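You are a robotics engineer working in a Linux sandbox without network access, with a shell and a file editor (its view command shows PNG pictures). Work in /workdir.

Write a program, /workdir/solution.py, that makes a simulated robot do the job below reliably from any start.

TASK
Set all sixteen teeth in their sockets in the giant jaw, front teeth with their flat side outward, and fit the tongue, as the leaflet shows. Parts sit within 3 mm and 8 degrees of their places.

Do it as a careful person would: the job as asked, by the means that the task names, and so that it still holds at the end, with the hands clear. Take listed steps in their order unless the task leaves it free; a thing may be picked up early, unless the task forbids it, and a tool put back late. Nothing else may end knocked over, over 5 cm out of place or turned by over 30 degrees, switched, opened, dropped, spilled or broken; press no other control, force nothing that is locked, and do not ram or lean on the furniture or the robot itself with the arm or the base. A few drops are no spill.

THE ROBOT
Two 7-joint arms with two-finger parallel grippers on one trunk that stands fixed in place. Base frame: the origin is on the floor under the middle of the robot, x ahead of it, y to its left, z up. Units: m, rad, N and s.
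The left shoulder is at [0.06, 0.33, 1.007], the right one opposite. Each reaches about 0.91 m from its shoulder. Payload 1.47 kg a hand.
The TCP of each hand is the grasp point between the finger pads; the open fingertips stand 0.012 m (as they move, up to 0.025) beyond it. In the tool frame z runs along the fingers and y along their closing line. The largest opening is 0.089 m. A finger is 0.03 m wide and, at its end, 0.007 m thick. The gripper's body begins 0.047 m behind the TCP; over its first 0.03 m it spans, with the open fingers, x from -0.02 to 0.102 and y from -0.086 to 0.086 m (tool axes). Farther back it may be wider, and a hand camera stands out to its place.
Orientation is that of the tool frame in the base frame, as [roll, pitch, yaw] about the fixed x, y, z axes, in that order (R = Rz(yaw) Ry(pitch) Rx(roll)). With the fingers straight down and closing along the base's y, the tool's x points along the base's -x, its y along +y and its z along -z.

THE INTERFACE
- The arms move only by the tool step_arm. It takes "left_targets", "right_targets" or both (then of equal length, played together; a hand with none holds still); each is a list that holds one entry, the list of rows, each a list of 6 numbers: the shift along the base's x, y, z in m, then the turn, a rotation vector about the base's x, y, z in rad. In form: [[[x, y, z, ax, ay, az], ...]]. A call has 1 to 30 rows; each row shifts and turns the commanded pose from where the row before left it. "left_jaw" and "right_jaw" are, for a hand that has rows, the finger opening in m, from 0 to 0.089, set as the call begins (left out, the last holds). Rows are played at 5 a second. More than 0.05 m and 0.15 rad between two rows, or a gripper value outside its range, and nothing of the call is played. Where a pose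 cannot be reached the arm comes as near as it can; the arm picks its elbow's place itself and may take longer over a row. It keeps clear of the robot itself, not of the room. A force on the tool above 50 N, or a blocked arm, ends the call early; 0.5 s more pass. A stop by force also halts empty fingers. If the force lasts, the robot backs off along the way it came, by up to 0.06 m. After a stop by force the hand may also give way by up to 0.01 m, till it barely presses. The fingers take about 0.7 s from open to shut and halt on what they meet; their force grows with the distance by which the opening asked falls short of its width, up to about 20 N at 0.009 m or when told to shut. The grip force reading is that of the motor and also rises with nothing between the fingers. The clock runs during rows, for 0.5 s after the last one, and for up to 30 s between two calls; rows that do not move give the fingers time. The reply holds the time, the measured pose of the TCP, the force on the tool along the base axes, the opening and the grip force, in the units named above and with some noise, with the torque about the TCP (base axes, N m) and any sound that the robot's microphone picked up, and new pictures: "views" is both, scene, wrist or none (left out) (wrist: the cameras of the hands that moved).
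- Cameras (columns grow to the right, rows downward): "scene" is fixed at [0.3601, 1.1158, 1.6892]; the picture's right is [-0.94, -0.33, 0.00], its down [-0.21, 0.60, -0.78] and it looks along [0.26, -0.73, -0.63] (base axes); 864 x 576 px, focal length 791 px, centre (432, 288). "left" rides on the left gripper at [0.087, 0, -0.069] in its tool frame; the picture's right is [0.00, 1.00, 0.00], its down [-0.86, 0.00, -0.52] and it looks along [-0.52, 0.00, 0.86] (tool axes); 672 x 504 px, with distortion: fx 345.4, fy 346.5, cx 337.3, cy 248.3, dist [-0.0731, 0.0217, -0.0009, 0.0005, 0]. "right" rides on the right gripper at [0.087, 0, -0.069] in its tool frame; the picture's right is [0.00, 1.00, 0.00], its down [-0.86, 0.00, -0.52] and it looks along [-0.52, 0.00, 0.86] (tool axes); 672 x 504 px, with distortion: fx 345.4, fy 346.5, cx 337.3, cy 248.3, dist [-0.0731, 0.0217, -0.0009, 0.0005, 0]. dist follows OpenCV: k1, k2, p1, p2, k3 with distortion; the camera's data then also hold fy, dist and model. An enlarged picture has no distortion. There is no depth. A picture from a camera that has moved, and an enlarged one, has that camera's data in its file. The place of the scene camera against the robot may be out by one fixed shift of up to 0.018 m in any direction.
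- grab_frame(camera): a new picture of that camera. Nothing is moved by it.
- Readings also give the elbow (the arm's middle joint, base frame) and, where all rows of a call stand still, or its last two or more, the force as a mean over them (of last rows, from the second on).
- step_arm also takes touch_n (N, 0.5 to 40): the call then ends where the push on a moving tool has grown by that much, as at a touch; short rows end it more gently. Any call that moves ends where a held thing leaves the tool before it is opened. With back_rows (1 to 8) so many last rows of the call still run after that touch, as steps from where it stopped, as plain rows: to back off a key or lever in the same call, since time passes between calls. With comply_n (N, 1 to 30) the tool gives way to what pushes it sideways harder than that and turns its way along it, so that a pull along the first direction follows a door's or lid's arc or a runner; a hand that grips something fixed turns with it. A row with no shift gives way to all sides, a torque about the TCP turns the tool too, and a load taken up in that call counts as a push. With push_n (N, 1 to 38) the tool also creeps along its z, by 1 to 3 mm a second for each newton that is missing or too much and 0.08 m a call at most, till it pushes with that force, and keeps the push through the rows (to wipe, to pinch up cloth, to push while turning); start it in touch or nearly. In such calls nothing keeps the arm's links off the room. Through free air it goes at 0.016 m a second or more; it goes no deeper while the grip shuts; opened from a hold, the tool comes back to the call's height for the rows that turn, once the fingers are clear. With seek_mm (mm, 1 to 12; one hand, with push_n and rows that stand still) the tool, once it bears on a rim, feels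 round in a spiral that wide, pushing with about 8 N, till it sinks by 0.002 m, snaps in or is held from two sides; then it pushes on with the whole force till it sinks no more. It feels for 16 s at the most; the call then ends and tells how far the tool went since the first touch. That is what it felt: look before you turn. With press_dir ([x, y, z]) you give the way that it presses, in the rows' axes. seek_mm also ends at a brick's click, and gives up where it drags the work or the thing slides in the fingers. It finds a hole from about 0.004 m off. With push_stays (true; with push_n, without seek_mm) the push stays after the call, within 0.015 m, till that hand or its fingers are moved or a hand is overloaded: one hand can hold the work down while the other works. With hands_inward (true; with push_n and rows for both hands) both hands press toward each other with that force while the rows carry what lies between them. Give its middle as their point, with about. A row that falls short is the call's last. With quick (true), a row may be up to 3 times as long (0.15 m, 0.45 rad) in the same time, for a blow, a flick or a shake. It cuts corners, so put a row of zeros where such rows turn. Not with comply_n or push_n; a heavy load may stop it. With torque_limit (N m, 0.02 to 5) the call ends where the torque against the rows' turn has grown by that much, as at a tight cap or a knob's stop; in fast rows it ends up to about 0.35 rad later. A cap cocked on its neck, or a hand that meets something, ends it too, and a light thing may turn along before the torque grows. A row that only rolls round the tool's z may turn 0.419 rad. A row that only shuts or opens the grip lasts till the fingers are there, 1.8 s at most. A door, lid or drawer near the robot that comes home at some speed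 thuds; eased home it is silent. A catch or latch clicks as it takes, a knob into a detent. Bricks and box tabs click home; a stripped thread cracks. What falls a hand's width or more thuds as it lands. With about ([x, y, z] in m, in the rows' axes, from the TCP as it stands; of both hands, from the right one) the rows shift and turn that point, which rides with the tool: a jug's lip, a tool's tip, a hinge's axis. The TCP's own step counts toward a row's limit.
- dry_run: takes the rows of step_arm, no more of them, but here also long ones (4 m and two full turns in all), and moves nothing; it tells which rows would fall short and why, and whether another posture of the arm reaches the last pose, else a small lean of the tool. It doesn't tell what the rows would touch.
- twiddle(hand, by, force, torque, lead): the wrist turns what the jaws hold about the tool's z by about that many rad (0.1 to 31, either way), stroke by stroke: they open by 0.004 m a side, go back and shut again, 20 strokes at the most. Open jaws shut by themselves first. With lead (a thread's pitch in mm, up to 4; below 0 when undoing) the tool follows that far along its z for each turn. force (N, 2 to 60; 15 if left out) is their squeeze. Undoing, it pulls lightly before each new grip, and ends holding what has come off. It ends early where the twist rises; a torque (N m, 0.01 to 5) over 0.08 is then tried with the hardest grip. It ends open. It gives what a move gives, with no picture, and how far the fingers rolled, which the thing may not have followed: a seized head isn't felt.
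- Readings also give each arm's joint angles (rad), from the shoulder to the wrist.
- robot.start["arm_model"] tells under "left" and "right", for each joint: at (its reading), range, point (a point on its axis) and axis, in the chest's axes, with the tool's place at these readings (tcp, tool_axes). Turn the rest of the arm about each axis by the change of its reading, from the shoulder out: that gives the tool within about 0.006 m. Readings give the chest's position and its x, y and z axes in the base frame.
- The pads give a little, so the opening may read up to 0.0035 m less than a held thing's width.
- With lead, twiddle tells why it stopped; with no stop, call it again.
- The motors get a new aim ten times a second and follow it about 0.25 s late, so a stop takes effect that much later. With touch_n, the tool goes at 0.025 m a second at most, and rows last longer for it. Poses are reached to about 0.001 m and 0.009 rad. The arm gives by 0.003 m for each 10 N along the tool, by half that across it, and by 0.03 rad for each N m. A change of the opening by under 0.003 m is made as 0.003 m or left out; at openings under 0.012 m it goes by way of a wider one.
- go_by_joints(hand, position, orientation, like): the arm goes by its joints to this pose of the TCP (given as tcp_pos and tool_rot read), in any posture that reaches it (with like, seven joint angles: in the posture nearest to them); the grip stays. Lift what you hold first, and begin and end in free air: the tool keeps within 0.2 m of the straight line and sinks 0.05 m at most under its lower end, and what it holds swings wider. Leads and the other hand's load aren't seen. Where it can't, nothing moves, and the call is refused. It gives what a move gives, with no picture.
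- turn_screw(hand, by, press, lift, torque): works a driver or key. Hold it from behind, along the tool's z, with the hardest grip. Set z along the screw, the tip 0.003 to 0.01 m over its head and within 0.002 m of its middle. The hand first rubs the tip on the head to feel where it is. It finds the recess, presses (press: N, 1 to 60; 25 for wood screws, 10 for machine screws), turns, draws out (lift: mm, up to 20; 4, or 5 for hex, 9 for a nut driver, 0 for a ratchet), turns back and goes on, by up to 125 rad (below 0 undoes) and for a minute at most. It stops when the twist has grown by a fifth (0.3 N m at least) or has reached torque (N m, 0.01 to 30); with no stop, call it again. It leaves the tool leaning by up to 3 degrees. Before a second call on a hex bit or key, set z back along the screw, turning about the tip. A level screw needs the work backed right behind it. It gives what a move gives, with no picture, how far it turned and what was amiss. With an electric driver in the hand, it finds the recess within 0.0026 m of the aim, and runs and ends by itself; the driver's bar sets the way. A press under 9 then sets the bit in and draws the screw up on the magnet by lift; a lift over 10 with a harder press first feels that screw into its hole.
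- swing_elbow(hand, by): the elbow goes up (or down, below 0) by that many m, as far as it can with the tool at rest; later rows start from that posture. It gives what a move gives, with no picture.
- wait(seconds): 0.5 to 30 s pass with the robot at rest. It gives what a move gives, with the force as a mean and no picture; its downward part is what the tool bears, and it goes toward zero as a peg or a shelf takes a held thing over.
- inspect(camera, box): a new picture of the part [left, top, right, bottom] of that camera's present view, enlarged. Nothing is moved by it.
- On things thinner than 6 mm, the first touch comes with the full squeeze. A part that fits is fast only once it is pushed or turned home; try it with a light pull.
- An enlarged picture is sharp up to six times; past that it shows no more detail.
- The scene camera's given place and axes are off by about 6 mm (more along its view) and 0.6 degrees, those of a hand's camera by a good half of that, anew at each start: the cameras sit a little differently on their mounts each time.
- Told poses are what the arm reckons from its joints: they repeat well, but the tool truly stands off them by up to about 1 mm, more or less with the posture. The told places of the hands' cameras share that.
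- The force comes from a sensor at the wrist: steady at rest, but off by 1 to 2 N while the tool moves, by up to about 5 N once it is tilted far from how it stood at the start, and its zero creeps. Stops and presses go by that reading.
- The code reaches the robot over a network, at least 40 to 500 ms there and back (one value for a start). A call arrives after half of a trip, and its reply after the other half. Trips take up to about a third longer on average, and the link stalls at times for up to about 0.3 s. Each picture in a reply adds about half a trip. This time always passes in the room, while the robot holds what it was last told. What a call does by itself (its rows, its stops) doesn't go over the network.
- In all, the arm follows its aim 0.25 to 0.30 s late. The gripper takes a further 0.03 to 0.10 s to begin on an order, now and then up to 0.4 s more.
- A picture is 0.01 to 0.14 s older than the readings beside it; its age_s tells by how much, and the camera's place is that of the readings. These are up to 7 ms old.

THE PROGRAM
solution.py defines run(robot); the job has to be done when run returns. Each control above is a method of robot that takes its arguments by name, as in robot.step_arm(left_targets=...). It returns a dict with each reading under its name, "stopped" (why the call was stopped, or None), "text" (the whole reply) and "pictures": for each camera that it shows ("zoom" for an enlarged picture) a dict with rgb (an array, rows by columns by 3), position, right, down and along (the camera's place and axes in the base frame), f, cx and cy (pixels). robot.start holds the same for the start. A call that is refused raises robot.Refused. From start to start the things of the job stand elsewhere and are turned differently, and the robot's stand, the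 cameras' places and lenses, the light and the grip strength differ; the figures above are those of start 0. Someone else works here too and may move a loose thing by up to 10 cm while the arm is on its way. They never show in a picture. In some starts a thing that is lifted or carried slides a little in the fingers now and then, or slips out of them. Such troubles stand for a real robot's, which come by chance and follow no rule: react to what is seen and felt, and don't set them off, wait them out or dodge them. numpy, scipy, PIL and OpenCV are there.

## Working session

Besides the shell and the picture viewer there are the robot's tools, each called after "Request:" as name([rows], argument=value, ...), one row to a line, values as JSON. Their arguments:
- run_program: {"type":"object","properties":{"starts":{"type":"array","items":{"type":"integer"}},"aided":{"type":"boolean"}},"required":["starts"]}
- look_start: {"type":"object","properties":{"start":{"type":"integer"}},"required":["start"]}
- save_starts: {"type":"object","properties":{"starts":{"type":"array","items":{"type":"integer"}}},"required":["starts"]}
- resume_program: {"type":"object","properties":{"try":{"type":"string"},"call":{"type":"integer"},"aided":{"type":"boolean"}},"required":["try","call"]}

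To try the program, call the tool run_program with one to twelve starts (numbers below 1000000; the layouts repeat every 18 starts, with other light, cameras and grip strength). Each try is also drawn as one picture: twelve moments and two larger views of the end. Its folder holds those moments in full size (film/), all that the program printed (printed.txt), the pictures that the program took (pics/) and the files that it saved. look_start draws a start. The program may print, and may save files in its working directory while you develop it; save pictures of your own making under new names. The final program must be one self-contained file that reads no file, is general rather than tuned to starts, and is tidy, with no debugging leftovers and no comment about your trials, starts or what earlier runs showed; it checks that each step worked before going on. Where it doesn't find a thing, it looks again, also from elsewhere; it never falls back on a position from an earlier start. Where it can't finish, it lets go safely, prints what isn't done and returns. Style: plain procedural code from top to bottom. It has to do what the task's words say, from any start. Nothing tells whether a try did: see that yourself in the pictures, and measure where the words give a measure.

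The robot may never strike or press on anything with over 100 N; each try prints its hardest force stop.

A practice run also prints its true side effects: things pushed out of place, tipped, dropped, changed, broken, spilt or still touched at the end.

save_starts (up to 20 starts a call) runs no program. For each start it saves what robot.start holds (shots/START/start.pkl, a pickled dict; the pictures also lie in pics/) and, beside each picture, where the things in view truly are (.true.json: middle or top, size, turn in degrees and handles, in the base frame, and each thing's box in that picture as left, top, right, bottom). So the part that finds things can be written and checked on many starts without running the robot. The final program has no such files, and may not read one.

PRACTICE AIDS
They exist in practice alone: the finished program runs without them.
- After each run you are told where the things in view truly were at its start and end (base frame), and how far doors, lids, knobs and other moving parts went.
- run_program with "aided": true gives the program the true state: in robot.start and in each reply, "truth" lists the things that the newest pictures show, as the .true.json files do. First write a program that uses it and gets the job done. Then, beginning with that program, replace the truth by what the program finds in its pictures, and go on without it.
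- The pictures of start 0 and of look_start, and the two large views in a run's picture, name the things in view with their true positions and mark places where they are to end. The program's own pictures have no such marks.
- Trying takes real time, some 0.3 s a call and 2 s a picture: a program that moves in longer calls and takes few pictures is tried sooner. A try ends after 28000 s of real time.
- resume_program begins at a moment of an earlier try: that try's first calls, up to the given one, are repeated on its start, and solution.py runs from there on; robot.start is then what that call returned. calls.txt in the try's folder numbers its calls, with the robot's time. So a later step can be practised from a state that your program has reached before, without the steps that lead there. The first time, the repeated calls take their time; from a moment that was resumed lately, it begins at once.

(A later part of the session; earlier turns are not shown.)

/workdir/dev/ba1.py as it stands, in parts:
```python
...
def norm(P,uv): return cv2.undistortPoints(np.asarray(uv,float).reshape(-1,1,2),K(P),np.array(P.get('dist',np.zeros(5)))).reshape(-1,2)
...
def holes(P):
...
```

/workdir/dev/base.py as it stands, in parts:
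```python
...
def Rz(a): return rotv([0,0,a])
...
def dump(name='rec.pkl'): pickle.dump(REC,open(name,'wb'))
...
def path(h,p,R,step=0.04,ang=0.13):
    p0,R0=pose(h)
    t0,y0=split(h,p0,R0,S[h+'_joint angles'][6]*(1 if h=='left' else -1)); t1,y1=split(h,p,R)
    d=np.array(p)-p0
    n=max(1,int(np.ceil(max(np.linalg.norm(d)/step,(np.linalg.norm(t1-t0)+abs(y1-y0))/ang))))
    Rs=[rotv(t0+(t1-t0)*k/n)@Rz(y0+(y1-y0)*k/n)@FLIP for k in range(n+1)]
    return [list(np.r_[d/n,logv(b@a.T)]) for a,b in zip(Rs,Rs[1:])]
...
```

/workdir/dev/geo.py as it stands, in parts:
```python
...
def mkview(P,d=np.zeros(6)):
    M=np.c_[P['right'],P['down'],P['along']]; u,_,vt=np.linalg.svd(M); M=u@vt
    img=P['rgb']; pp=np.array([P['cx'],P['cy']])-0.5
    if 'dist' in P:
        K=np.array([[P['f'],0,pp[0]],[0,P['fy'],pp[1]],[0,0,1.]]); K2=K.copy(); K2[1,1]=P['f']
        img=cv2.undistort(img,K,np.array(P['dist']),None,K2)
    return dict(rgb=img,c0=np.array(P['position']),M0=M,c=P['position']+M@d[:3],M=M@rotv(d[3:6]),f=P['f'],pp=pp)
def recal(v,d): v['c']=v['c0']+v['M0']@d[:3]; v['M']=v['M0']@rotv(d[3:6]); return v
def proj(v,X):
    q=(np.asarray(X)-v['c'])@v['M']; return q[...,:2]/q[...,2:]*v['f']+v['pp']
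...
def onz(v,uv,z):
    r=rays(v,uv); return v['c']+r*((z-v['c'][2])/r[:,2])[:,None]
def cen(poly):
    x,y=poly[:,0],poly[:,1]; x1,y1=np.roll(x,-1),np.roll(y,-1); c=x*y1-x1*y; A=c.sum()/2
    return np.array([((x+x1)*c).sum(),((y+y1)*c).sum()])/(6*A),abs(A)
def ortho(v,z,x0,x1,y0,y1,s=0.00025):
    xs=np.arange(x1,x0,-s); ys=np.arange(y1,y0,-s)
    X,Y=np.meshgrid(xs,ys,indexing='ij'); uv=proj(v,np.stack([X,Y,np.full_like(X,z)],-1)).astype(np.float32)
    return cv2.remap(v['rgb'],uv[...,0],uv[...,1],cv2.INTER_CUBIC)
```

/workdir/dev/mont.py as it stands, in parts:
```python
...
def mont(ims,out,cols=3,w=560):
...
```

```bash
cd /workdir; cat solution.py; cat dev/geo.py dev/mont.py; cat dev/ba1.py
```

```text
import sys; sys.path.insert(0,'/workdir/dev')
from base import *
import io, contextlib
def run(robot):
    note(robot.start)
    REC.append(dict(cam='scene',tag='start',pic=robot.start['pictures']['scene'],box=None,state=dict(S),reply={}))
    J=np.array([t for t in robot.start['truth'] if t['name']=='giant jaw'][0]['centre']); J[2]=0.784
    note(robot.step_arm(left_targets=[[[0,0,0.01,0,0,0]]],right_targets=[[[0,0,0.01,0,0,0]]],left_jaw=0.015,right_jaw=0.015))
    ys=[-0.5,-0.35,-0.2,-0.05,0.1]
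    for x,pitch,Y in ((0.60,43*D,ys),(0.82,31*D,ys[::-1])):
        for y in Y:
            T={}
            for h,yy in (('right',y),('left',y+0.55)):
                T[h]=campose(h,[min(x,0.06+np.sqrt(0.83**2-(yy-SH[h][1])**2)),yy,1.07],pitch)
            move2(robot,T)
            for h in T: shot(robot,h,None,'sweep')
    home={h:campose(h,[0.5,SH[h][1]*1.3,1.12]) for h in SH}
    for h,s in (('left',1),('right',-1)):
        o='right' if h=='left' else 'left'
        for i,(dist,turn,tilt) in enumerate([(0.24,s*80,0),(0.2,0,31),(0.24,-s*80,0),(0.3,0,60)]):
            P=aim(h,J,dist,turn*D,tilt*D)
            if P is None: print('none',h,i); continue
            move2(robot,{h:P,o:home[o]}); zoom_at(robot,h,J,0.22,'jaw')
    move2(robot,home)
    shot(robot,'scene',None,'end')
    dump()
import sys; sys.path.insert(0,'/workdir/dev')
import pickle, numpy as np, cv2
from base import *
from mont import mont
from scipy import ndimage as ndi
from scipy.optimize import least_squares
np.set_printoptions(suppress=True,linewidth=170,precision=2)
def mkview(P,d=np.zeros(6)):
    M=np.c_[P['right'],P['down'],P['along']]; u,_,vt=np.linalg.svd(M); M=u@vt
    img=P['rgb']; pp=np.array([P['cx'],P['cy']])-0.5
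    if 'dist' in P:
        K=np.array([[P['f'],0,pp[0]],[0,P['fy'],pp[1]],[0,0,1.]]); K2=K.copy(); K2[1,1]=P['f']
        img=cv2.undistort(img,K,np.array(P['dist']),None,K2)
    return dict(rgb=img,c0=np.array(P['position']),M0=M,c=P['position']+M@d[:3],M=M@rotv(d[3:6]),f=P['f'],pp=pp)
def recal(v,d): v['c']=v['c0']+v['M0']@d[:3]; v['M']=v['M0']@rotv(d[3:6]); return v
def proj(v,X):
    q=(np.asarray(X)-v['c'])@v['M']; return q[...,:2]/q[...,2:]*v['f']+v['pp']
def rays(v,uv):
    uv=np.atleast_2d(uv); return np.c_[(uv-v['pp'])/v['f'],np.ones(len(uv))]@v['M'].T
def onz(v,uv,z):
    r=rays(v,uv); return v['c']+r*((z-v['c'][2])/r[:,2])[:,None]
def cen(poly):
    x,y=poly[:,0],poly[:,1]; x1,y1=np.roll(x,-1),np.roll(y,-1); c=x*y1-x1*y; A=c.sum()/2
    return np.array([((x+x1)*c).sum(),((y+y1)*c).sum()])/(6*A),abs(A)
def ortho(v,z,x0,x1,y0,y1,s=0.00025):
    xs=np.arange(x1,x0,-s); ys=np.arange(y1,y0,-s)
    X,Y=np.meshgrid(xs,ys,indexing='ij'); uv=proj(v,np.stack([X,Y,np.full_like(X,z)],-1)).astype(np.float32)
    return cv2.remap(v['rgb'],uv[...,0],uv[...,1],cv2.INTER_CUBIC)
import sys,cv2,numpy as np
def mont(ims,out,cols=3,w=560):
    g=[]
    for im in ims:
        if isinstance(im,str): im=cv2.imread(im)
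        g.append(cv2.resize(im,(w,int(round(im.shape[0]*w/im.shape[1]))),interpolation=cv2.INTER_AREA if im.shape[1]>w else cv2.INTER_CUBIC))
    H=max(i.shape[0] for i in g)
    g=[np.pad(i,((0,H-i.shape[0]),(0,0),(0,0))) for i in g]
    while len(g)%cols: g.append(np.zeros_like(g[0]))
    cv2.imwrite(out,np.vstack([np.hstack(g[i:i+cols]) for i in range(0,len(g),cols)]))
if __name__=='__main__':
    mont(sys.argv[4:],sys.argv[1],int(sys.argv[2]),int(sys.argv[3]))
import sys; sys.path.insert(0,'dev')
import pickle, numpy as np, cv2
from base import *
from mont import mont
from scipy import ndimage as ndi
from scipy.optimize import least_squares
R=pickle.load(open('runs/003_start12/rec.pkl','rb'))
def cam(P,d=np.zeros(6)):
    M=np.c_[P['right'],P['down'],P['along']]; u,_,vt=np.linalg.svd(M); M=u@vt
    return P['position']+M@d[:3], M@rotv(d[3:6])
def K(P): return np.array([[P['f'],0,P['cx']],[0,P.get('fy',P['f']),P['cy']],[0,0,1.]])
def norm(P,uv): return cv2.undistortPoints(np.asarray(uv,float).reshape(-1,1,2),K(P),np.array(P.get('dist',np.zeros(5)))).reshape(-1,2)
def onplane(P,n,z,d=np.zeros(6)):
    c,M=cam(P,d); r=np.c_[n,np.ones(len(n))]@M.T
    return c+r*((z-c[2])/r[:,2])[:,None]
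def holes(P):
    im=cv2.GaussianBlur(P['rgb'].astype(np.float32),(0,0),0.7)
    r,g,b=im[...,0],im[...,1],im[...,2]
    pink=(r>1.25*g)&(b>0.9*g)
    k=int(P['f']*0.04/0.26)|1
    top=cv2.morphologyEx(np.where(pink,r,0).astype(np.float32),cv2.MORPH_CLOSE,cv2.getStructuringElement(cv2.MORPH_ELLIPSE,(k,k)))
    dark=pink&(r<0.76*top)
    dark=ndi.binary_fill_holes(dark)
    lab,n=ndi.label(dark); out=[]
    for i in range(1,n+1):
        m=(lab==i).astype(np.uint8)
        if m.sum()<60*(P['f']/345)**2: continue
        c=max(cv2.findContours(m,0,1)[0],key=len)[:,0]
        if cv2.contourArea(c)<0.9*cv2.contourArea(cv2.convexHull(c)): continue
        if c.min()<1 or c[:,0].max()>m.shape[1]-2 or c[:,1].max()>m.shape[0]-2: continue
        out.append(c)
    return out
if __name__=='__main__':
    ims=[]
    for i in (1,3,5,7,9,12,14,8):
        P=R[i]['pic']; im=P['rgb'][:,:,::-1].copy()
        H=holes(P); cv2.drawContours(im,H,-1,(0,255,0),1); ims.append(im)
        print(i,len(H))
    mont(ims,'v/a.png',4,450)
    im=R[9]['pic']['rgb']; print(im[445,290:345,0]); print(im[130,105:190,0])
```

```bash
cd /workdir; cat dev/ba4.py dev/shape1.py; cat > /tmp/a.py <<'E'
import sys; sys.path.insert(0,'dev')
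from geo import *
R=pickle.load(open('runs/010_start1/rec.pkl','rb'))
print(len(R),[ (r['cam'][0],r['tag']) for r in R])
mont([r['pic']['rgb'][:,:,::-1] for r in R if r['tag']=='sweep'],'v/a.png',5,400)
mont([r['pic']['rgb'][:,:,::-1] for r in R if r['tag']!='sweep'],'v/b.png',5,400)
E
python3 /tmp/a.py
```

```text
from geo import *
from ba1 import holes
half=np.array([[ 81.86,46.48,11.13,-17.32,-39.2,-59.28,-74.15,-82.39],[81.39,78.28,71.56,62.77,53.08,41.1,26.04,9.3 ]]).T*1e-3
def model(hf): return np.r_[hf*[1,-1],hf[::-1]]
def rim_centres(v,z=0.784):
    out=[]
    for c in holes(v):
        m,A=cen(onz(v,c,z)[:,:2])
        if A>0.8e-4: out.append((m,c))
    return out
for st,J,a in [(12,[0.74,0.13],0),(9,[0.706,0.019],3*D),(16,[0.74,0.08],0)]:
    R=pickle.load(open(f'runs/007_start{st}/rec.pkl','rb'))
    if st==12: R+=pickle.load(open('runs/003_start12/rec.pkl','rb'))+pickle.load(open('runs/006_start12/rec.pkl','rb'))[:3]
    V=[];O=[]
    for r in R:
        if r['cam']=='scene' or r['box'] is None: continue
        v=mkview(r['pic']); v['h']=int(r['cam']=='right'); V.append(v)
        for m,c in rim_centres(v):
            d=np.linalg.norm(model(half)@Rz(a)[:2,:2].T+J-m,axis=1)
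            if d.min()<0.009: O.append((len(V)-1,d.argmin(),proj(v,np.r_[m,0.784])))
    I=np.array([o[0] for o in O]); Kk=np.array([o[1] for o in O]); UV=np.array([o[2] for o in O])
    def res(x,per):
        hf=x[12:28].reshape(8,2); hf=hf-[(hf[0,0]+hf[7,0])/2,0]
        X=np.c_[model(hf),np.zeros(16)]@(Rz(x[31])@rotv([x[32],x[33],0])).T+x[28:31]
        out=[]
        for i,v in enumerate(V):
            recal(v,x[6*v['h']:6*v['h']+6]); m=I==i
            if per: v['c']=v['c']+x[34+3*i:37+3*i]
            out.append(((proj(v,X[Kk[m]])-UV[m])/v['f']*np.linalg.norm(X[Kk[m]]-v['c'],axis=1)[:,None]*1e3).ravel())
        return np.r_[np.concatenate(out),(x[12]+x[26])*1e3,x[34:]*1e3*1.0]
    for per in (0,1):
        s=least_squares(res,np.r_[np.zeros(12),half.ravel(),J,0.784,a,0,0,np.zeros(3*len(V)*per)],loss='soft_l1',f_scale=0.5,x_scale=1e-3,args=(per,)); x=s.x
        print(st,len(V),len(O),'rms %.3f'%np.sqrt(np.mean(s.fun**2)),x[:3]*1e3,x[3:6]/D,x[6:9]*1e3,x[9:12]/D,x[28:31]*1e3,x[31:34]/D); print((x[12:28]*1e3).reshape(8,2).T.ravel())
    print('per-view shifts',(x[34:]*1e3).reshape(-1,3).std(0),abs(x[34:]).max()*1e3)
    pickle.dump(x,open(f'dev/cal{st}.pkl','wb'))
from geo import *
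R=pickle.load(open('runs/004_start12/rec.pkl','rb'))
cal=pickle.load(open('dev/cal12.pkl','rb'))[:6]
def white(rgb):
    a=rgb.astype(np.float32); lo=a.min(2); return cv2.GaussianBlur(lo-0.7*(a.max(2)-lo),(0,0),0.8)
PH=np.arange(32)*2*np.pi/32
def ring(z,a,f,b,n,t,ph=PH):
    c,s=np.cos(ph),np.sin(ph); u=np.sign(c)*abs(c)**(2/n); w=np.sign(s)*abs(s)**(2/n)
    return np.c_[a*u*(1+t*w),(f-b)/2+(f+b)/2*w,np.full(len(ph),z)]
def edges(v,uv,L,key='w',thr=6):
    hull=cv2.convexHull(uv.astype(np.float32),clockwise=False)[:,0].astype(float)
    seg=np.roll(hull,-1,0)-hull; ln=np.linalg.norm(seg,axis=1); cs=np.r_[0,np.cumsum(ln)]
    s=np.linspace(0,cs[-1],90,endpoint=False); k=np.searchsorted(cs,s,'right')-1
    p=hull[k]+seg[k]*((s-cs[k])/ln[k])[:,None]; n=np.c_[seg[k,1],-seg[k,0]]/ln[k,None]
    if ((p-p.mean(0))*n).sum()<0: n=-n
    t=np.arange(-L,L+.1,0.5); g=(p[:,None]+n[:,None]*t[None,:,None]).astype(np.float32)
    pr=cv2.remap(v[key],g[...,0],g[...,1],cv2.INTER_LINEAR,borderMode=cv2.BORDER_REPLICATE)
    d=pr[:,:-4]-pr[:,4:]; tt=t[2:-2]
    j=(d*np.exp(-.5*(tt/L)**2)).argmax(1); ok=(d[np.arange(len(p)),j]>thr*4)
    return (p+n*tt[j,None])[ok],n[ok]
INIT=dict(
 inc=([0.704,0.3575],[25.5,27,29.5,33,37,42,47,51,54],[5.5,7,8,8.3,8.7,8.9,8.9,8.9,8.5],[7,7.8,8.4,8.5,8.3,7.5,6,4.5,3],[7,7.8,8.4,8,6.5,4,1.5,0,-1.5]),
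 can=([0.704,0.4675],[25.5,27,30,34,39,44,49,53,56.5,59],[7,8.5,10,11,11,11,9.5,7,4,1],[9,10,11,11,10.5,9.5,8,6,4,2],[9,10,11,11,9.5,7.5,5,3,1,0]),
 pre=([0.644,0.3575],[25.5,27,30,34,38,42,45,47,50],[7.5,9,10,11,11,10.5,9,7,1.5],[10,11.5,12.5,13,13,12.5,11.5,10,7],[10,11.5,12.5,13,13,12.5,11.5,10,7]),
 mol=([0.644,0.4675],[25.5,27,30,34,38,42,44.5,46,48],[14,15.5,16.5,17,17,16.5,15,13,9],[11,13,14.5,15,15,14,13,11,7],[11,13,14.5,15,15,14,13,11,7]))
R0=Rz(90*D)
def unpack(x,K):
    z,a,f,b,n,t=x[:6*K].reshape(6,K); return z,a,f,b,n,t
def body(x,K): return np.vstack([ring(*r) for r in zip(*unpack(x,K))])
if __name__=='__main__':
  OUT={}; ims=[]
  for name,(xy,z,a,f,b) in INIT.items():
    V=[mkview(r['pic'],cal) for r in R if r['tag']==name]
    for v in V: v['w']=white(v['rgb'])
    K=len(z); x0=np.r_[z,a,f,b,np.full(K,2.8),np.zeros(K),0,0,0,np.zeros(2*len(V))].astype(float); x=x0.copy()
    base0=np.r_[xy,0.745]+[-0.0002,0.0011,-0.0013]
    def pts(x):
        X=body(x,K)*1e-3@(R0@Rz(x[6*K+2]*D)).T+base0+np.r_[x[6*K:6*K+2],0]*1e-3
        return [proj(v,X)+x[6*K+3+2*i:6*K+5+2*i]*v['f']/230 for i,v in enumerate(V)]
    for L in (22,14,8,5,4):
        E=[edges(v,uv,L) for v,uv in zip(V,pts(x))]
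        def res(x):
            out=[((uv@n.T).max(0)-(e*n).sum(1))*230/v['f'] for v,uv,(e,n) in zip(V,pts(x),E)]
            z,a,f,b,n,t=unpack(x,K)
            sym=(f-b)*5 if name in('pre','mol') else [(f[0]-b[0])*0.5]
            return np.r_[np.concatenate(out),(z-x0[:K])[1:-1]*1,(z-x0[:K])[[0,-1]]*0.05,(x-x0)[K:4*K]*0.05,np.diff(n)*1,np.diff(t)*10,t*(0.3 if name in('inc','can') else 30),sym,x[6*K+3:]*0.7]
        s=least_squares(res,x,loss='cauchy',f_scale=0.08*L**.5,max_nfev=15); x=s.x
    print(name,'med',np.median(abs(s.fun)),x[6*K:6*K+3],'shifts',x[6*K+3:].std()); print(np.array(unpack(x,K)))
    OUT[name]=(x,K)
    for i in (1,3,6,9,10,12):
        im=V[i]['rgb'][:,:,::-1].copy(); cv2.polylines(im,[(cv2.convexHull(pts(x)[i].astype(np.float32))*16).astype(np.int32)],True,(0,0,255),1,cv2.LINE_AA,4); ims.append(im[50:454,134:538])
  mont(ims,'v/a.png',6,280); pickle.dump(OUT,open('dev/crowns.pkl','wb'))
30 [('s', 'start'), ('r', 'sweep'), ('l', 'sweep'), ('r', 'sweep'), ('l', 'sweep'), ('r', 'sweep'), ('l', 'sweep'), ('r', 'sweep'), ('l', 'sweep'), ('r', 'sweep'), ('l', 'sweep'), ('r', 'sweep'), ('l', 'sweep'), ('r', 'sweep'), ('l', 'sweep'), ('r', 'sweep'), ('l', 'sweep'), ('r', 'sweep'), ('l', 'sweep'), ('r', 'sweep'), ('l', 'sweep'), ('l', 'jaw'), ('l', 'jaw'), ('l', 'jaw'), ('l', 'jaw'), ('r', 'jaw'), ('r', 'jaw'), ('r', 'jaw'), ('r', 'jaw'), ('s', 'end')]
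```

View /workdir/v/a.png

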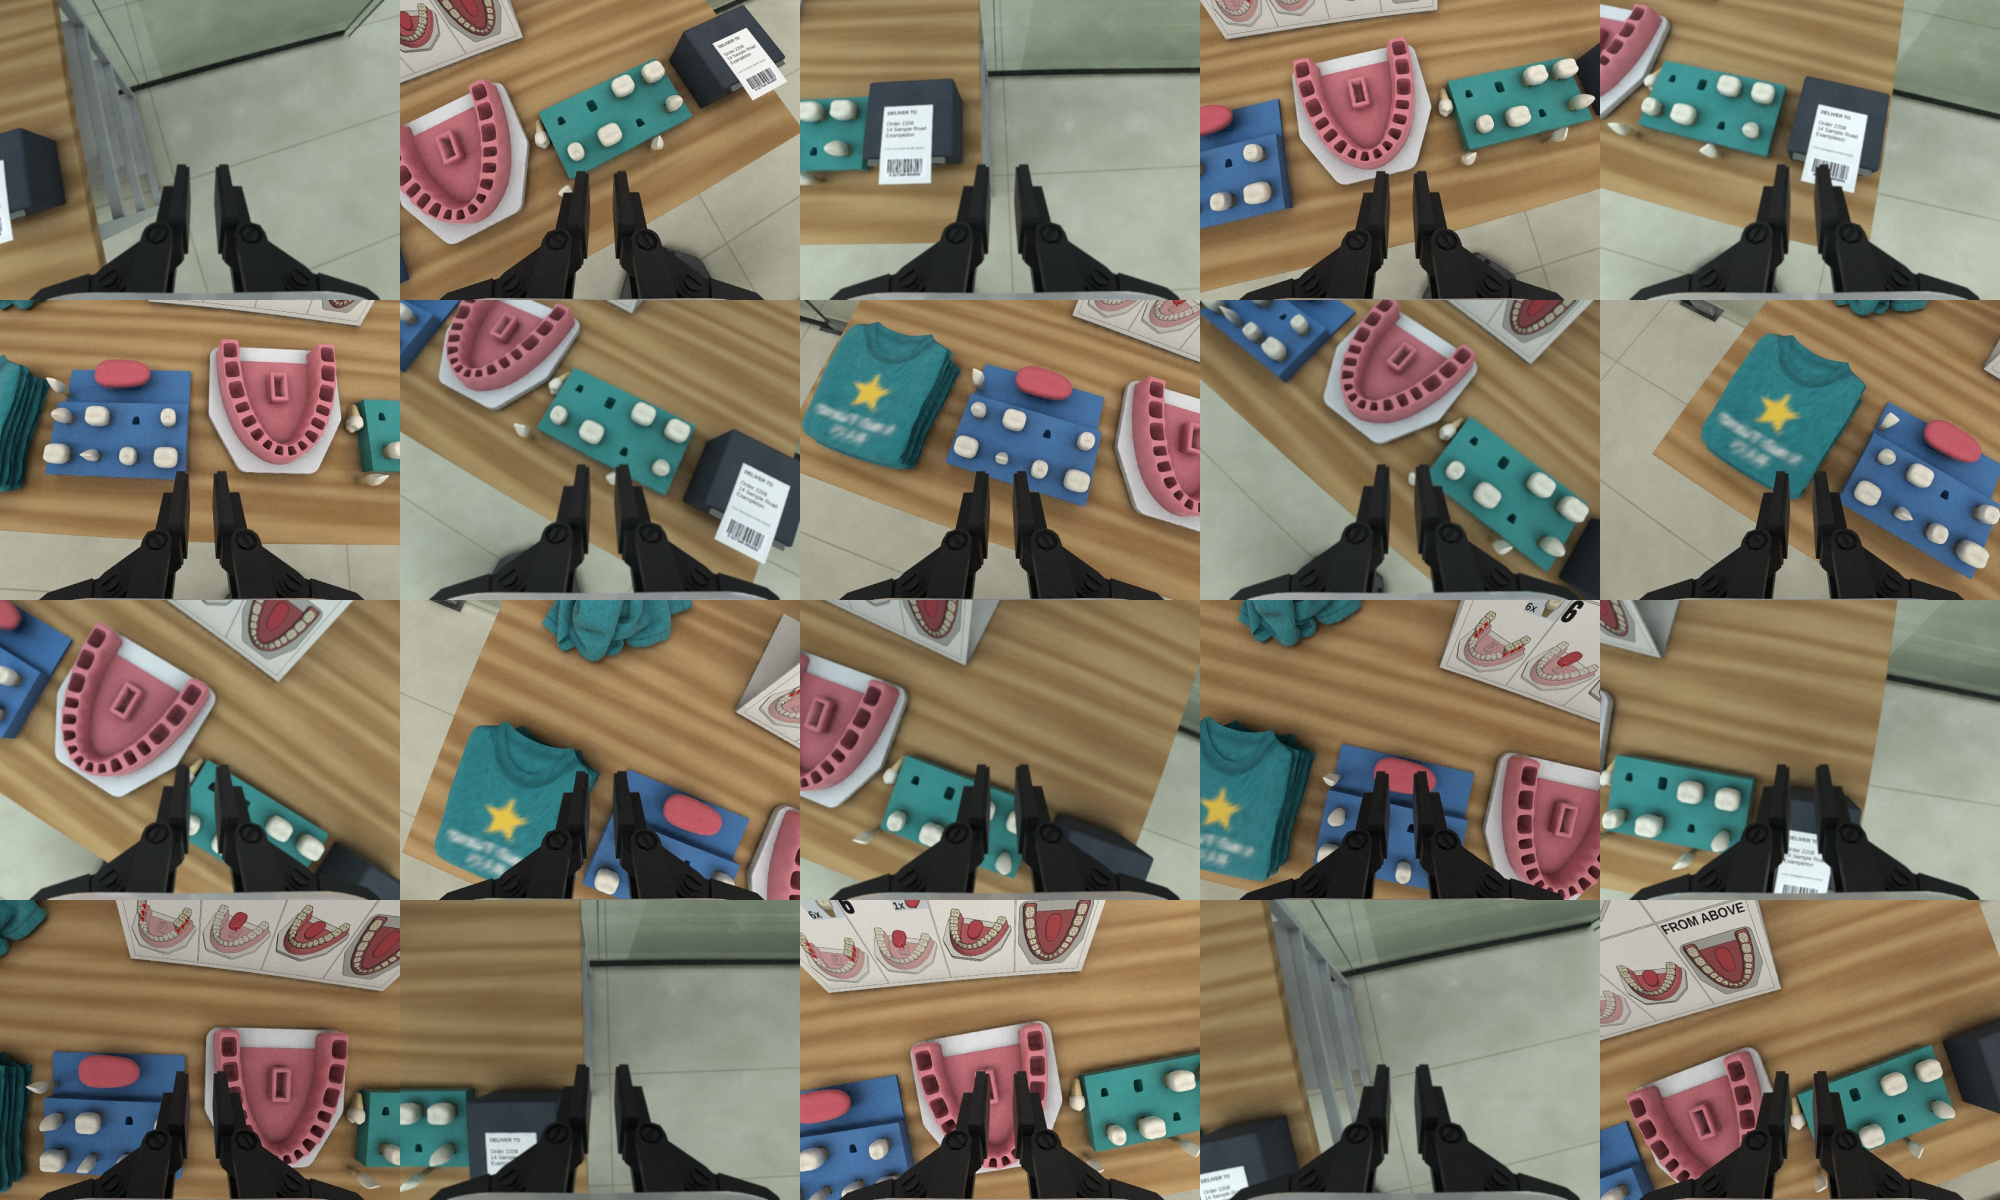

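View /workdir/v/b.png

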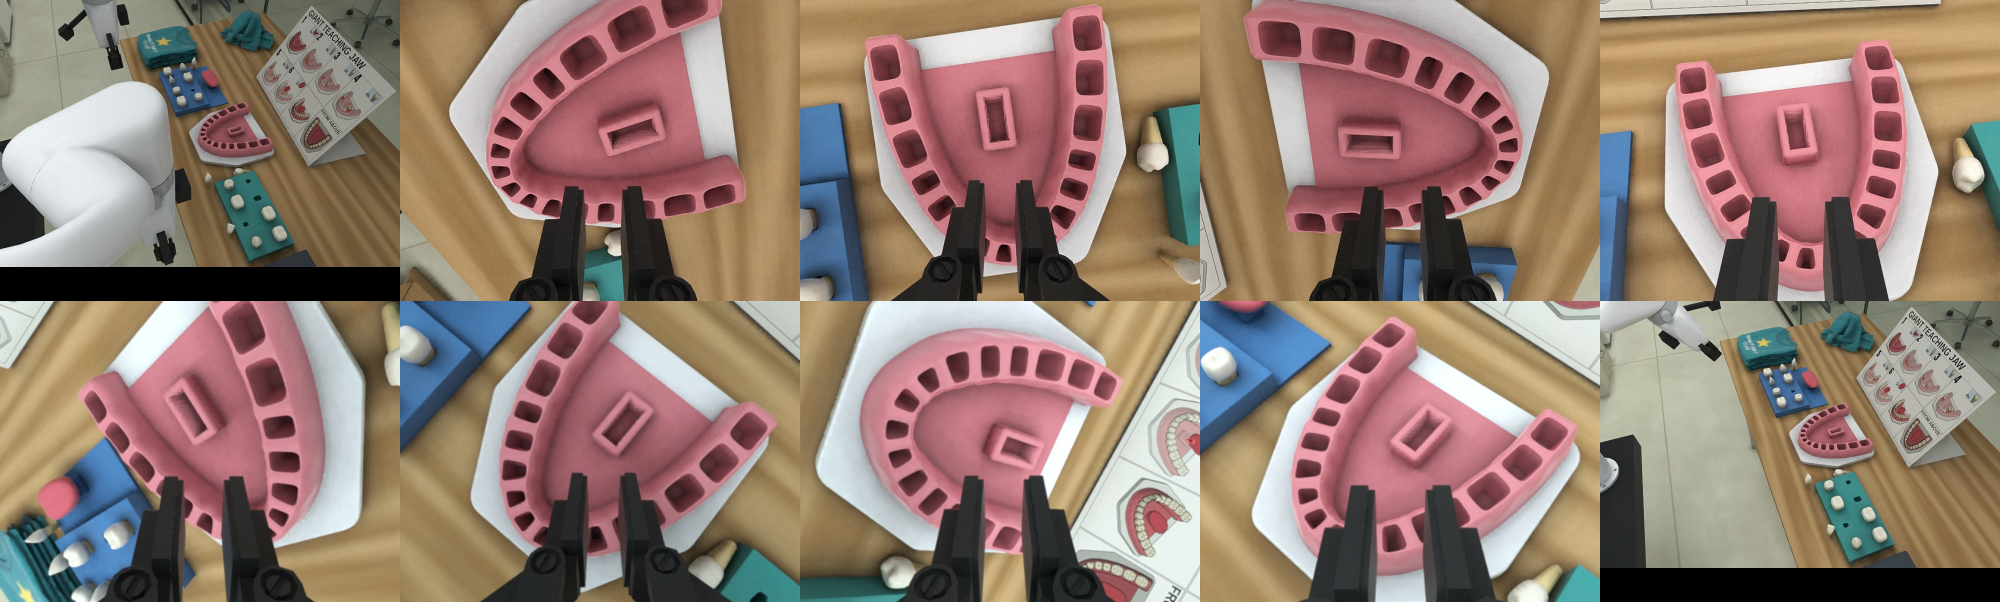

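```bash
cd /workdir; cat > /tmp/a.py <<'E'
import sys; sys.path.insert(0,'dev')
from geo import *
import json,glob
TR={}
for st in [0,1,3,4,5,7,9,10,13,14,15,17]:
    R=pickle.load(open(f'runs/010_start{st}/rec.pkl','rb'))
    T={}
    for r in R:
        for t in r['reply'].get('truth',[]): T[t['name']]=t
    TR[st]=T
    print(st,len(T),[n for n in T if not any(k in n for k in ('incisor','canine','molar'))])
pickle.dump(TR,open('dev/truth.pkl','wb'))
for n,t in TR[1].items(): print(t)
E
python3 /tmp/a.py | cut -c1-260
```

```text
0 5 ['giant jaw']
1 5 ['giant jaw']
3 5 ['giant jaw']
4 5 ['giant jaw']
5 5 ['giant jaw']
7 5 ['giant jaw']
9 5 ['giant jaw']
10 5 ['giant jaw']
13 5 ['giant jaw']
14 5 ['giant jaw']
15 5 ['giant jaw']
17 5 ['giant jaw']
{'name': 'giant jaw', 'centre': [0.74, 0.23, 0.762], 'size': [0.224, 0.222, 0.044], 'yaw': -90.0, 'tilt': 0, 'foot_top_z': [0.74, 0.784]}
{'name': 'incisor tooth', 'centre': [0.62, 0.093, 0.767], 'size': [0.018, 0.017, 0.054], 'yaw': 103.0, 'tilt': 0, 'foot_top_z': [0.74, 0.794]}
{'name': 'canine tooth', 'centre': [0.664, -0.11, 0.774], 'size': [0.022, 0.022, 0.059], 'yaw': -90.0, 'tilt': 0, 'foot_top_z': [0.745, 0.804]}
{'name': 'premolar tooth', 'centre': [0.726, 0.094, 0.751], 'size': [0.022, 0.026, 0.05], 'yaw': -101.0, 'tilt': 79, 'foot_top_z': [0.733, 0.768]}
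{'name': 'molar tooth', 'centre': [0.724, -0.055, 0.769], 'size': [0.034, 0.03, 0.048], 'yaw': -90.0, 'tilt': 0, 'foot_top_z': [0.745, 0.793]}
```

```bash
cd /workdir; cat > /tmp/a.py <<'E'
import sys; sys.path.insert(0,'dev')
from geo import *
import json,glob
TR={}
for st in range(18):
    L=[]
    for f in glob.glob(f'shots/{st}/pics/*.true.json')+glob.glob(f'shots/{st}/*.true.json'):
        j=json.load(open(f)); L+= j if isinstance(j,list) else j.get('things',[])
    try:
        for r in pickle.load(open(f'runs/010_start{st}/rec.pkl','rb')): L+=r['reply'].get('truth',[])
    except FileNotFoundError: pass
    T=[]
    for t in L[::-1]:
        if not any(u['name']==t['name'] and np.linalg.norm(np.subtract(u['centre'],t['centre']))<0.004 for u in T): T.append(t)
    TR[st]=T
    print(st,sum(t['name'].endswith('tooth') for t in T),[(t['name'][:9],t['centre'][:2],t['yaw']) for t in T if 'tooth'!=t['name'][-5:] and t['name'][:4] in('gian','teal','blue','tong','red ')])
    print('    loose',[(t['name'][:3],*t['centre'],int(t['yaw']),t['tilt']) for t in T if t['name'].endswith('tooth') and (t['tilt'] or t['foot_top_z'][0]<0.743 or abs(t['yaw']+90)>9)])
pickle.dump(TR,open('dev/truth.pkl','wb'))
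E
python3 /tmp/a.py | tr -d "'" | sed 's/, /,/g'
```

```text
0 15 [(giant jaw,[0.725,0.124],-93.0)]
    loose [(mol,0.885,0.499,0.764,-21,179),(inc,0.654,-0.187,0.767,103,0)]
1 15 [(giant jaw,[0.74,0.23],-90.0)]
    loose [(pre,0.726,0.094,0.751,-101,79),(inc,0.62,0.093,0.767,103,0),(inc,0.62,-0.058,0.767,139,0),(inc,0.753,0.587,0.772,78,0)]
2 15 [(giant jaw,[0.74,0.13],-90.0)]
    loose [(inc,0.76,-0.052,0.767,-73,0),(inc,0.784,0.458,0.772,134,0),(inc,0.604,0.441,0.767,148,0)]
3 15 [(giant jaw,[0.74,0.18],-90.0)]
    loose [(inc,0.758,-0.189,0.767,16,0),(inc,0.667,-0.195,0.767,153,0)]
4 15 [(giant jaw,[0.74,0.18],-90.0)]
    loose [(pre,0.62,-0.012,0.765,179,0),(can,0.776,0.526,0.774,71,0),(inc,0.759,-0.065,0.767,-75,0),(inc,0.621,-0.19,0.767,-129,0),(inc,0.598,0.524,0.746,68,83)]
5 15 [(giant jaw,[0.717,0.12],-87.0)]
    loose [(inc,0.64,-0.184,0.767,-150,0),(inc,0.621,-0.211,0.767,101,0),(inc,0.75,0.486,0.772,-105,0)]
6 15 [(giant jaw,[0.74,0.03],-90.0)]
    loose [(inc,0.621,-0.292,0.767,-17,0),(inc,0.754,0.372,0.772,-171,0)]
7 15 [(giant jaw,[0.734,0.073],-89.0)]
    loose [(mol,0.814,0.423,0.764,-87,0),(inc,0.586,0.384,0.748,-119,82)]
8 15 [(giant jaw,[0.74,0.13],-90.0)]
    loose [(pre,0.618,-0.013,0.765,-121,0),(inc,0.738,0.487,0.772,73,0)]
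9 15 [(giant jaw,[0.706,0.019],-87.0)]
    loose [(inc,0.741,0.383,0.772,136,0),(inc,0.783,0.376,0.772,-28,0)]
10 16 [(giant jaw,[0.727,0.125],-89.0)]
    loose [(mol,0.747,0.479,0.769,88,0),(mol,0.859,0.448,0.752,-51,77),(pre,0.604,0.403,0.765,-8,0),(inc,0.591,-0.157,0.748,-103,82)]
11 15 [(giant jaw,[0.74,0.13],-90.0)]
    loose [(mol,0.759,0.463,0.769,14,0),(inc,0.759,-0.091,0.767,-27,0)]
12 15 [(giant jaw,[0.74,0.13],-90.0)]
    loose [(pre,0.769,-0.07,0.748,-55,79),(pre,0.685,-0.01,0.765,-87,0),(inc,0.622,-0.044,0.767,-4,0),(inc,0.815,0.484,0.767,-175,0)]
13 15 [(giant jaw,[0.74,0.13],-90.0)]
    loose [(pre,0.597,-0.075,0.748,-3,79),(inc,0.623,-0.016,0.767,171,0),(inc,0.758,-0.046,0.767,177,0)]
14 15 [(giant jaw,[0.703,0.021],-89.0)]
    loose [(can,0.816,0.359,0.769,-175,0),(inc,0.757,-0.204,0.767,96,0),(inc,0.757,0.373,0.772,-179,0)]
15 15 [(giant jaw,[0.74,0.03],-90.0)]
    loose [(pre,0.76,-0.201,0.765,88,0),(pre,0.668,-0.107,0.765,82,0),(can,0.78,0.384,0.774,-73,0),(inc,0.623,-0.11,0.767,-148,0)]
16 15 [(giant jaw,[0.74,0.08],-90.0)]
    loose [(inc,0.794,0.417,0.772,142,0)]
17 15 [(giant jaw,[0.722,0.028],-91.0)]
    loose [(mol,0.823,0.409,0.754,29,76),(inc,0.76,-0.208,0.767,-159,0)]
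```

```bash
cd /workdir; cat > dev/cal10.py <<'E'
from geo import *
from ba1 import holes
U=np.array([-81.07,-72.94,-58.25,-38.39,-16.79,11.39,46.25,81.07]); Vv=np.array([9.17,25.71,40.56,52.37,61.92,70.6,77.17,80.19])
MOD=np.r_[np.c_[U,Vv],np.c_[U,-Vv]]*1e-3
OUT={}
for st in [0,1,3,4,5,7,9,10,13,14,15,17]:
    R=pickle.load(open(f'runs/010_start{st}/rec.pkl','rb'))
    Js=[[t for t in r['reply'].get('truth',[]) if t['name']=='giant jaw'] for r in R]; Js=[j[0] for j in Js if j]
    J=Js[-1]['centre'][:2]; a=(Js[-1]['yaw']+90)*D
    V=[];O=[]
    for r in R:
        if r['tag']!='jaw': continue
        v=mkview(r['pic']); v['h']=int(r['cam']=='right'); V.append(v)
        for c in holes(v):
            m,A=cen(onz(v,c,0.784)[:,:2])
            d=np.linalg.norm(MOD@Rz(a)[:2,:2].T+J-m,axis=1)
            if d.min()<0.009 and A>0.8e-4: O.append((len(V)-1,d.argmin(),proj(v,np.r_[m,0.784])))
    I=np.array([o[0] for o in O]); Kk=np.array([o[1] for o in O]); UV=np.array([o[2] for o in O])
    def res(x):
        X=np.c_[MOD,np.zeros(16)]@Rz(x[15]).T+x[12:15]
        out=[]
        for i,v in enumerate(V):
            recal(v,x[6*v['h']:6*v['h']+6]); m=I==i
            out.append(((proj(v,X[Kk[m]])-UV[m])/v['f']*np.linalg.norm(X[Kk[m]]-v['c'],axis=1)[:,None]*1e3).ravel())
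        return np.r_[np.concatenate(out),x[:12]*np.tile([300,300,200,160,160,160],2)]
    s=least_squares(res,np.r_[np.zeros(12),J,0.784,a],loss='soft_l1',f_scale=0.5,x_scale=1e-3); x=s.x
    print(st,len(O),'rms %.2f'%np.sqrt(np.mean(s.fun**2)),x[:3]*1e3,x[3:6]/D,x[6:9]*1e3,x[9:12]/D,(x[12:15]-[*J,0.784])*1e3,round((x[15]-a)/D,2),Js[0]['centre']==Js[-1]['centre'])
    OUT[st]=x
pickle.dump(OUT,open('dev/cal10.pkl','wb'))
E
python3 dev/cal10.py
cat > /tmp/a.py <<'E'
import sys; sys.path.insert(0,'dev')
from geo import *
C=pickle.load(open('dev/cal10.pkl','rb'))
st=13
R=pickle.load(open(f'runs/010_start{st}/rec.pkl','rb')); x=C[st]
ims=[]
J=[r for r in R if r['tag']=='jaw']
for i,z in((1,0.784),(1,0.746),(0,0.784),(2,0.746)):
    r=J[i]; v=mkview(r['pic'],x[:6]); im=ortho(v,z,x[12]-0.125,x[12]+0.125,x[13]-0.125,x[13]+0.125,0.0004)[:,:,::-1].copy()
    for k in range(-12,13,2):
        p=int(round(312.5+k*25)); cv2.line(im,(p,0),(p,625),(0,255,0) if k==0 else (90,90,90),1); cv2.line(im,(0,p),(625,p),(0,255,0) if k==0 else (90,90,90),1)
    ims.append(im)
mont(ims[:3],'v/a.png',3,625)
E
python3 /tmp/a.py
```

```text
0 92 rms 0.46 [ 0.34 -2.12 -3.53] [ 0.17 -0.11 -0.27] [-3.74  2.16  3.02] [ 0.01 -0.02  0.05] [-0.48  0.36  0.42] 0.49 True
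1 90 rms 0.75 [ 0.14 -2.02 -2.89] [-0.13 -0.12  0.08] [-1.91  1.6   0.87] [-0.29  0.06  0.06] [ 0.4   0.3  -0.73] -0.03 True
3 91 rms 0.45 [ 0.51 -1.34 -0.59] [ 0.05  0.15 -0.23] [-2.43  0.7   1.89] [-0.14 -0.18  0.3 ] [-0.42  0.24 -1.21] -0.22 True
4 90 rms 0.38 [ 0.73 -1.75 -3.7 ] [ 0.21 -0.31  0.12] [-0.59 -0.31  6.57] [-0.35 -0.03  0.08] [ 0.17 -0.48  0.68] -0.15 True
5 90 rms 0.49 [0.46 2.78 3.34] [ 0.45 -0.45  0.04] [-2.9  -2.03  4.43] [ 0.07 -0.03 -0.14] [-0.29  0.83  0.55] -0.05 True
7 90 rms 0.30 [ 0.82  0.86 -1.42] [ 0.08 -0.34 -0.14] [ 2.27 -1.89  4.14] [-0.29  0.04  0.06] [ 0.79  0.89 -0.13] -0.23 True
9 90 rms 0.49 [-3.15 -0.85  0.19] [-0.13  0.21 -0.03] [ 0.66 -1.51  0.17] [-0.16  0.18 -0.02] [-0.87 -0.2  -0.49] 0.28 True
10 83 rms 0.48 [-1.37  2.56 -0.68] [ 0.13  0.1  -0.13] [3.07 0.24 1.08] [-0.7   0.15 -0.08] [-1.41  1.1   0.3 ] 0.07 True
13 90 rms 0.41 [ 1.52 -2.78 -5.74] [-0.43 -0.33 -0.05] [ 0.66 -4.59 -6.3 ] [-0.31 -0.55  0.15] [-0.56  0.64 -1.15] 0.1 True
14 83 rms 1.35 [-1.52 -4.42  1.33] [ 0.44 -0.18  0.16] [ 0.95 -3.21  1.44] [ 0.05 -0.02  0.  ] [ 0.06 -0.4   0.35] 0.6 True
15 88 rms 0.52 [ 2.3   0.81 -1.  ] [-0.1  -0.31 -0.14] [4.98 1.75 0.26] [-0.1  -0.51  0.01] [ 0.01  1.03 -0.28] 0.1 True
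17 87 rms 0.42 [-1.52  0.01  1.18] [ 0.12 -0.02  0.49] [ 1.2  -1.11  2.18] [-0.46 -0.31 -0.06] [-1.01 -0.33 -0.49] -0.15 True
```

View /workdir/v/a.png

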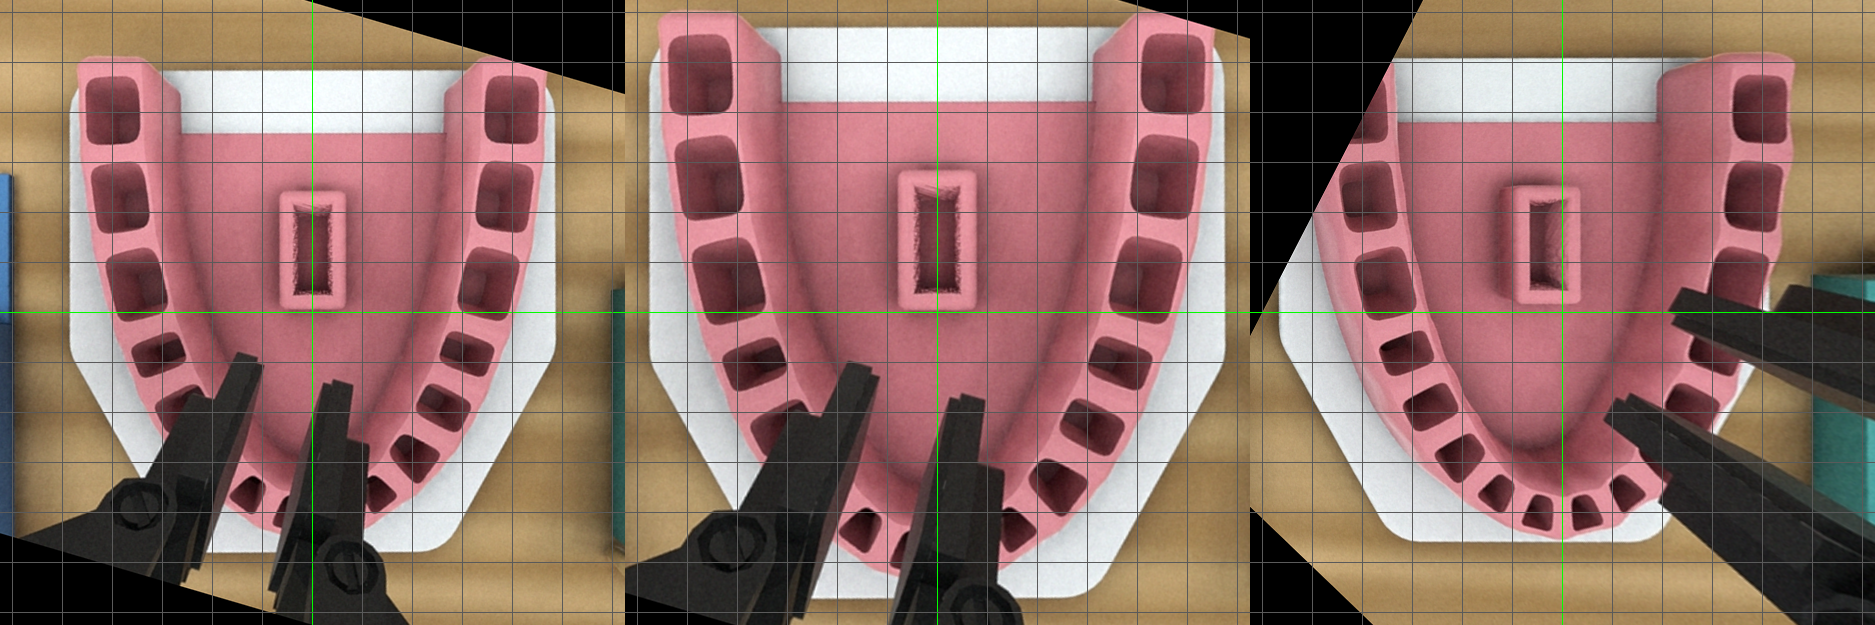

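```bash
cd /workdir; cat > /tmp/a.py <<'E'
import sys; sys.path.insert(0,'dev')
from geo import *
C=pickle.load(open('dev/cal10.pkl','rb'))
ims=[]
for st,x in C.items():
    R=pickle.load(open(f'runs/010_start{st}/rec.pkl','rb'))
    out=[]
    for h,nm in enumerate(('left','right')):
        cols=[]
        for r in R:
            if r['cam']!=nm: continue
            v=mkview(r['pic'],x[6*h:6*h+6])
            P=np.array([[0.1,0,0.75],[0.064,0.03,0.75],[0.14,0,0.74]])@Rz(x[15]).T+[x[12],x[13],0]
            uv=proj(v,P).round().astype(int)
            if (uv>5).all() and (uv<[666,498]).all():
                c=np.array([v['rgb'][b-1:b+2,a-1:a+2].mean((0,1)) for a,b in uv])
                if c.max(1).min()>70: cols.append(c)
        c=np.array(cols); w=c[:,0]/c[:,0,1:2]
        out.append(f"{nm[0]} n{len(c)} W{np.median(c[:,0],0).round().astype(int)} g{int(c[:,0,1].min())}-{int(c[:,0,1].max())} sd{w[:,[0,2]].std(0)}")
    print(st,*out)
    if st in(13,0,3,10):
        V=[mkview(r['pic'],x[6*(r['cam']=='right'):][:6]) for r in R if r['tag']=='sweep']
        O=np.array([ortho(v,0.765,0.55,0.93,-0.42,0.72,0.0012) for v in V]).astype(np.float32)
        O[O.max(-1)<45]=np.nan
        ims.append(np.nan_to_num(np.nanmedian(O,0)).astype(np.uint8)[:,:,::-1])
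mont(ims,'v/a.png',2,950)
E
python3 /tmp/a.py 2>&1 | grep -v -i warn
```

```text
  ims.append(np.nan_to_num(np.nanmedian(O,0)).astype(np.uint8)[:,:,::-1])
0 l n10 W[251 250 244] g227-254 sd[0.   0.01] r n8 W[254 254 254] g249-254 sd[0.   0.01]
1 l n11 W[218 219 217] g189-245 sd[0.01 0.  ] r n6 W[213 227 230] g197-254 sd[0.02 0.01]
3 l n10 W[192 202 211] g187-212 sd[0.01 0.02] r n6 W[241 241 241] g215-253 sd[0.01 0.02]
4 l n10 W[229 223 217] g179-245 sd[0.   0.01] r n6 W[234 241 244] g201-252 sd[0. 0.]
5 l n10 W[254 254 253] g232-254 sd[0.01 0.01] r n9 W[245 238 226] g197-251 sd[0.01 0.01]
7 l n10 W[242 239 225] g206-254 sd[0.01 0.01] r n9 W[254 254 247] g223-255 sd[0.   0.02]
9 l n9 W[221 227 223] g203-254 sd[0.01 0.01] r n10 W[210 220 217] g194-251 sd[0.01 0.  ]
10 l n10 W[221 223 220] g204-242 sd[0. 0.] r n8 W[203 198 189] g180-232 sd[0.   0.01]
13 l n10 W[232 238 240] g224-254 sd[0.01 0.  ] r n9 W[241 252 252] g215-254 sd[0.02 0.  ]
14 l n8 W[255 255 255] g253-254 sd[0. 0.] r n10 W[252 251 250] g226-254 sd[0.01 0.01]
15 l n9 W[255 255 255] g213-255 sd[0.01 0.  ] r n10 W[254 254 250] g227-255 sd[0.01 0.01]
17 l n9 W[254 253 250] g236-255 sd[0.01 0.01] r n10 W[200 201 198] g180-217 sd[0.   0.01]
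```

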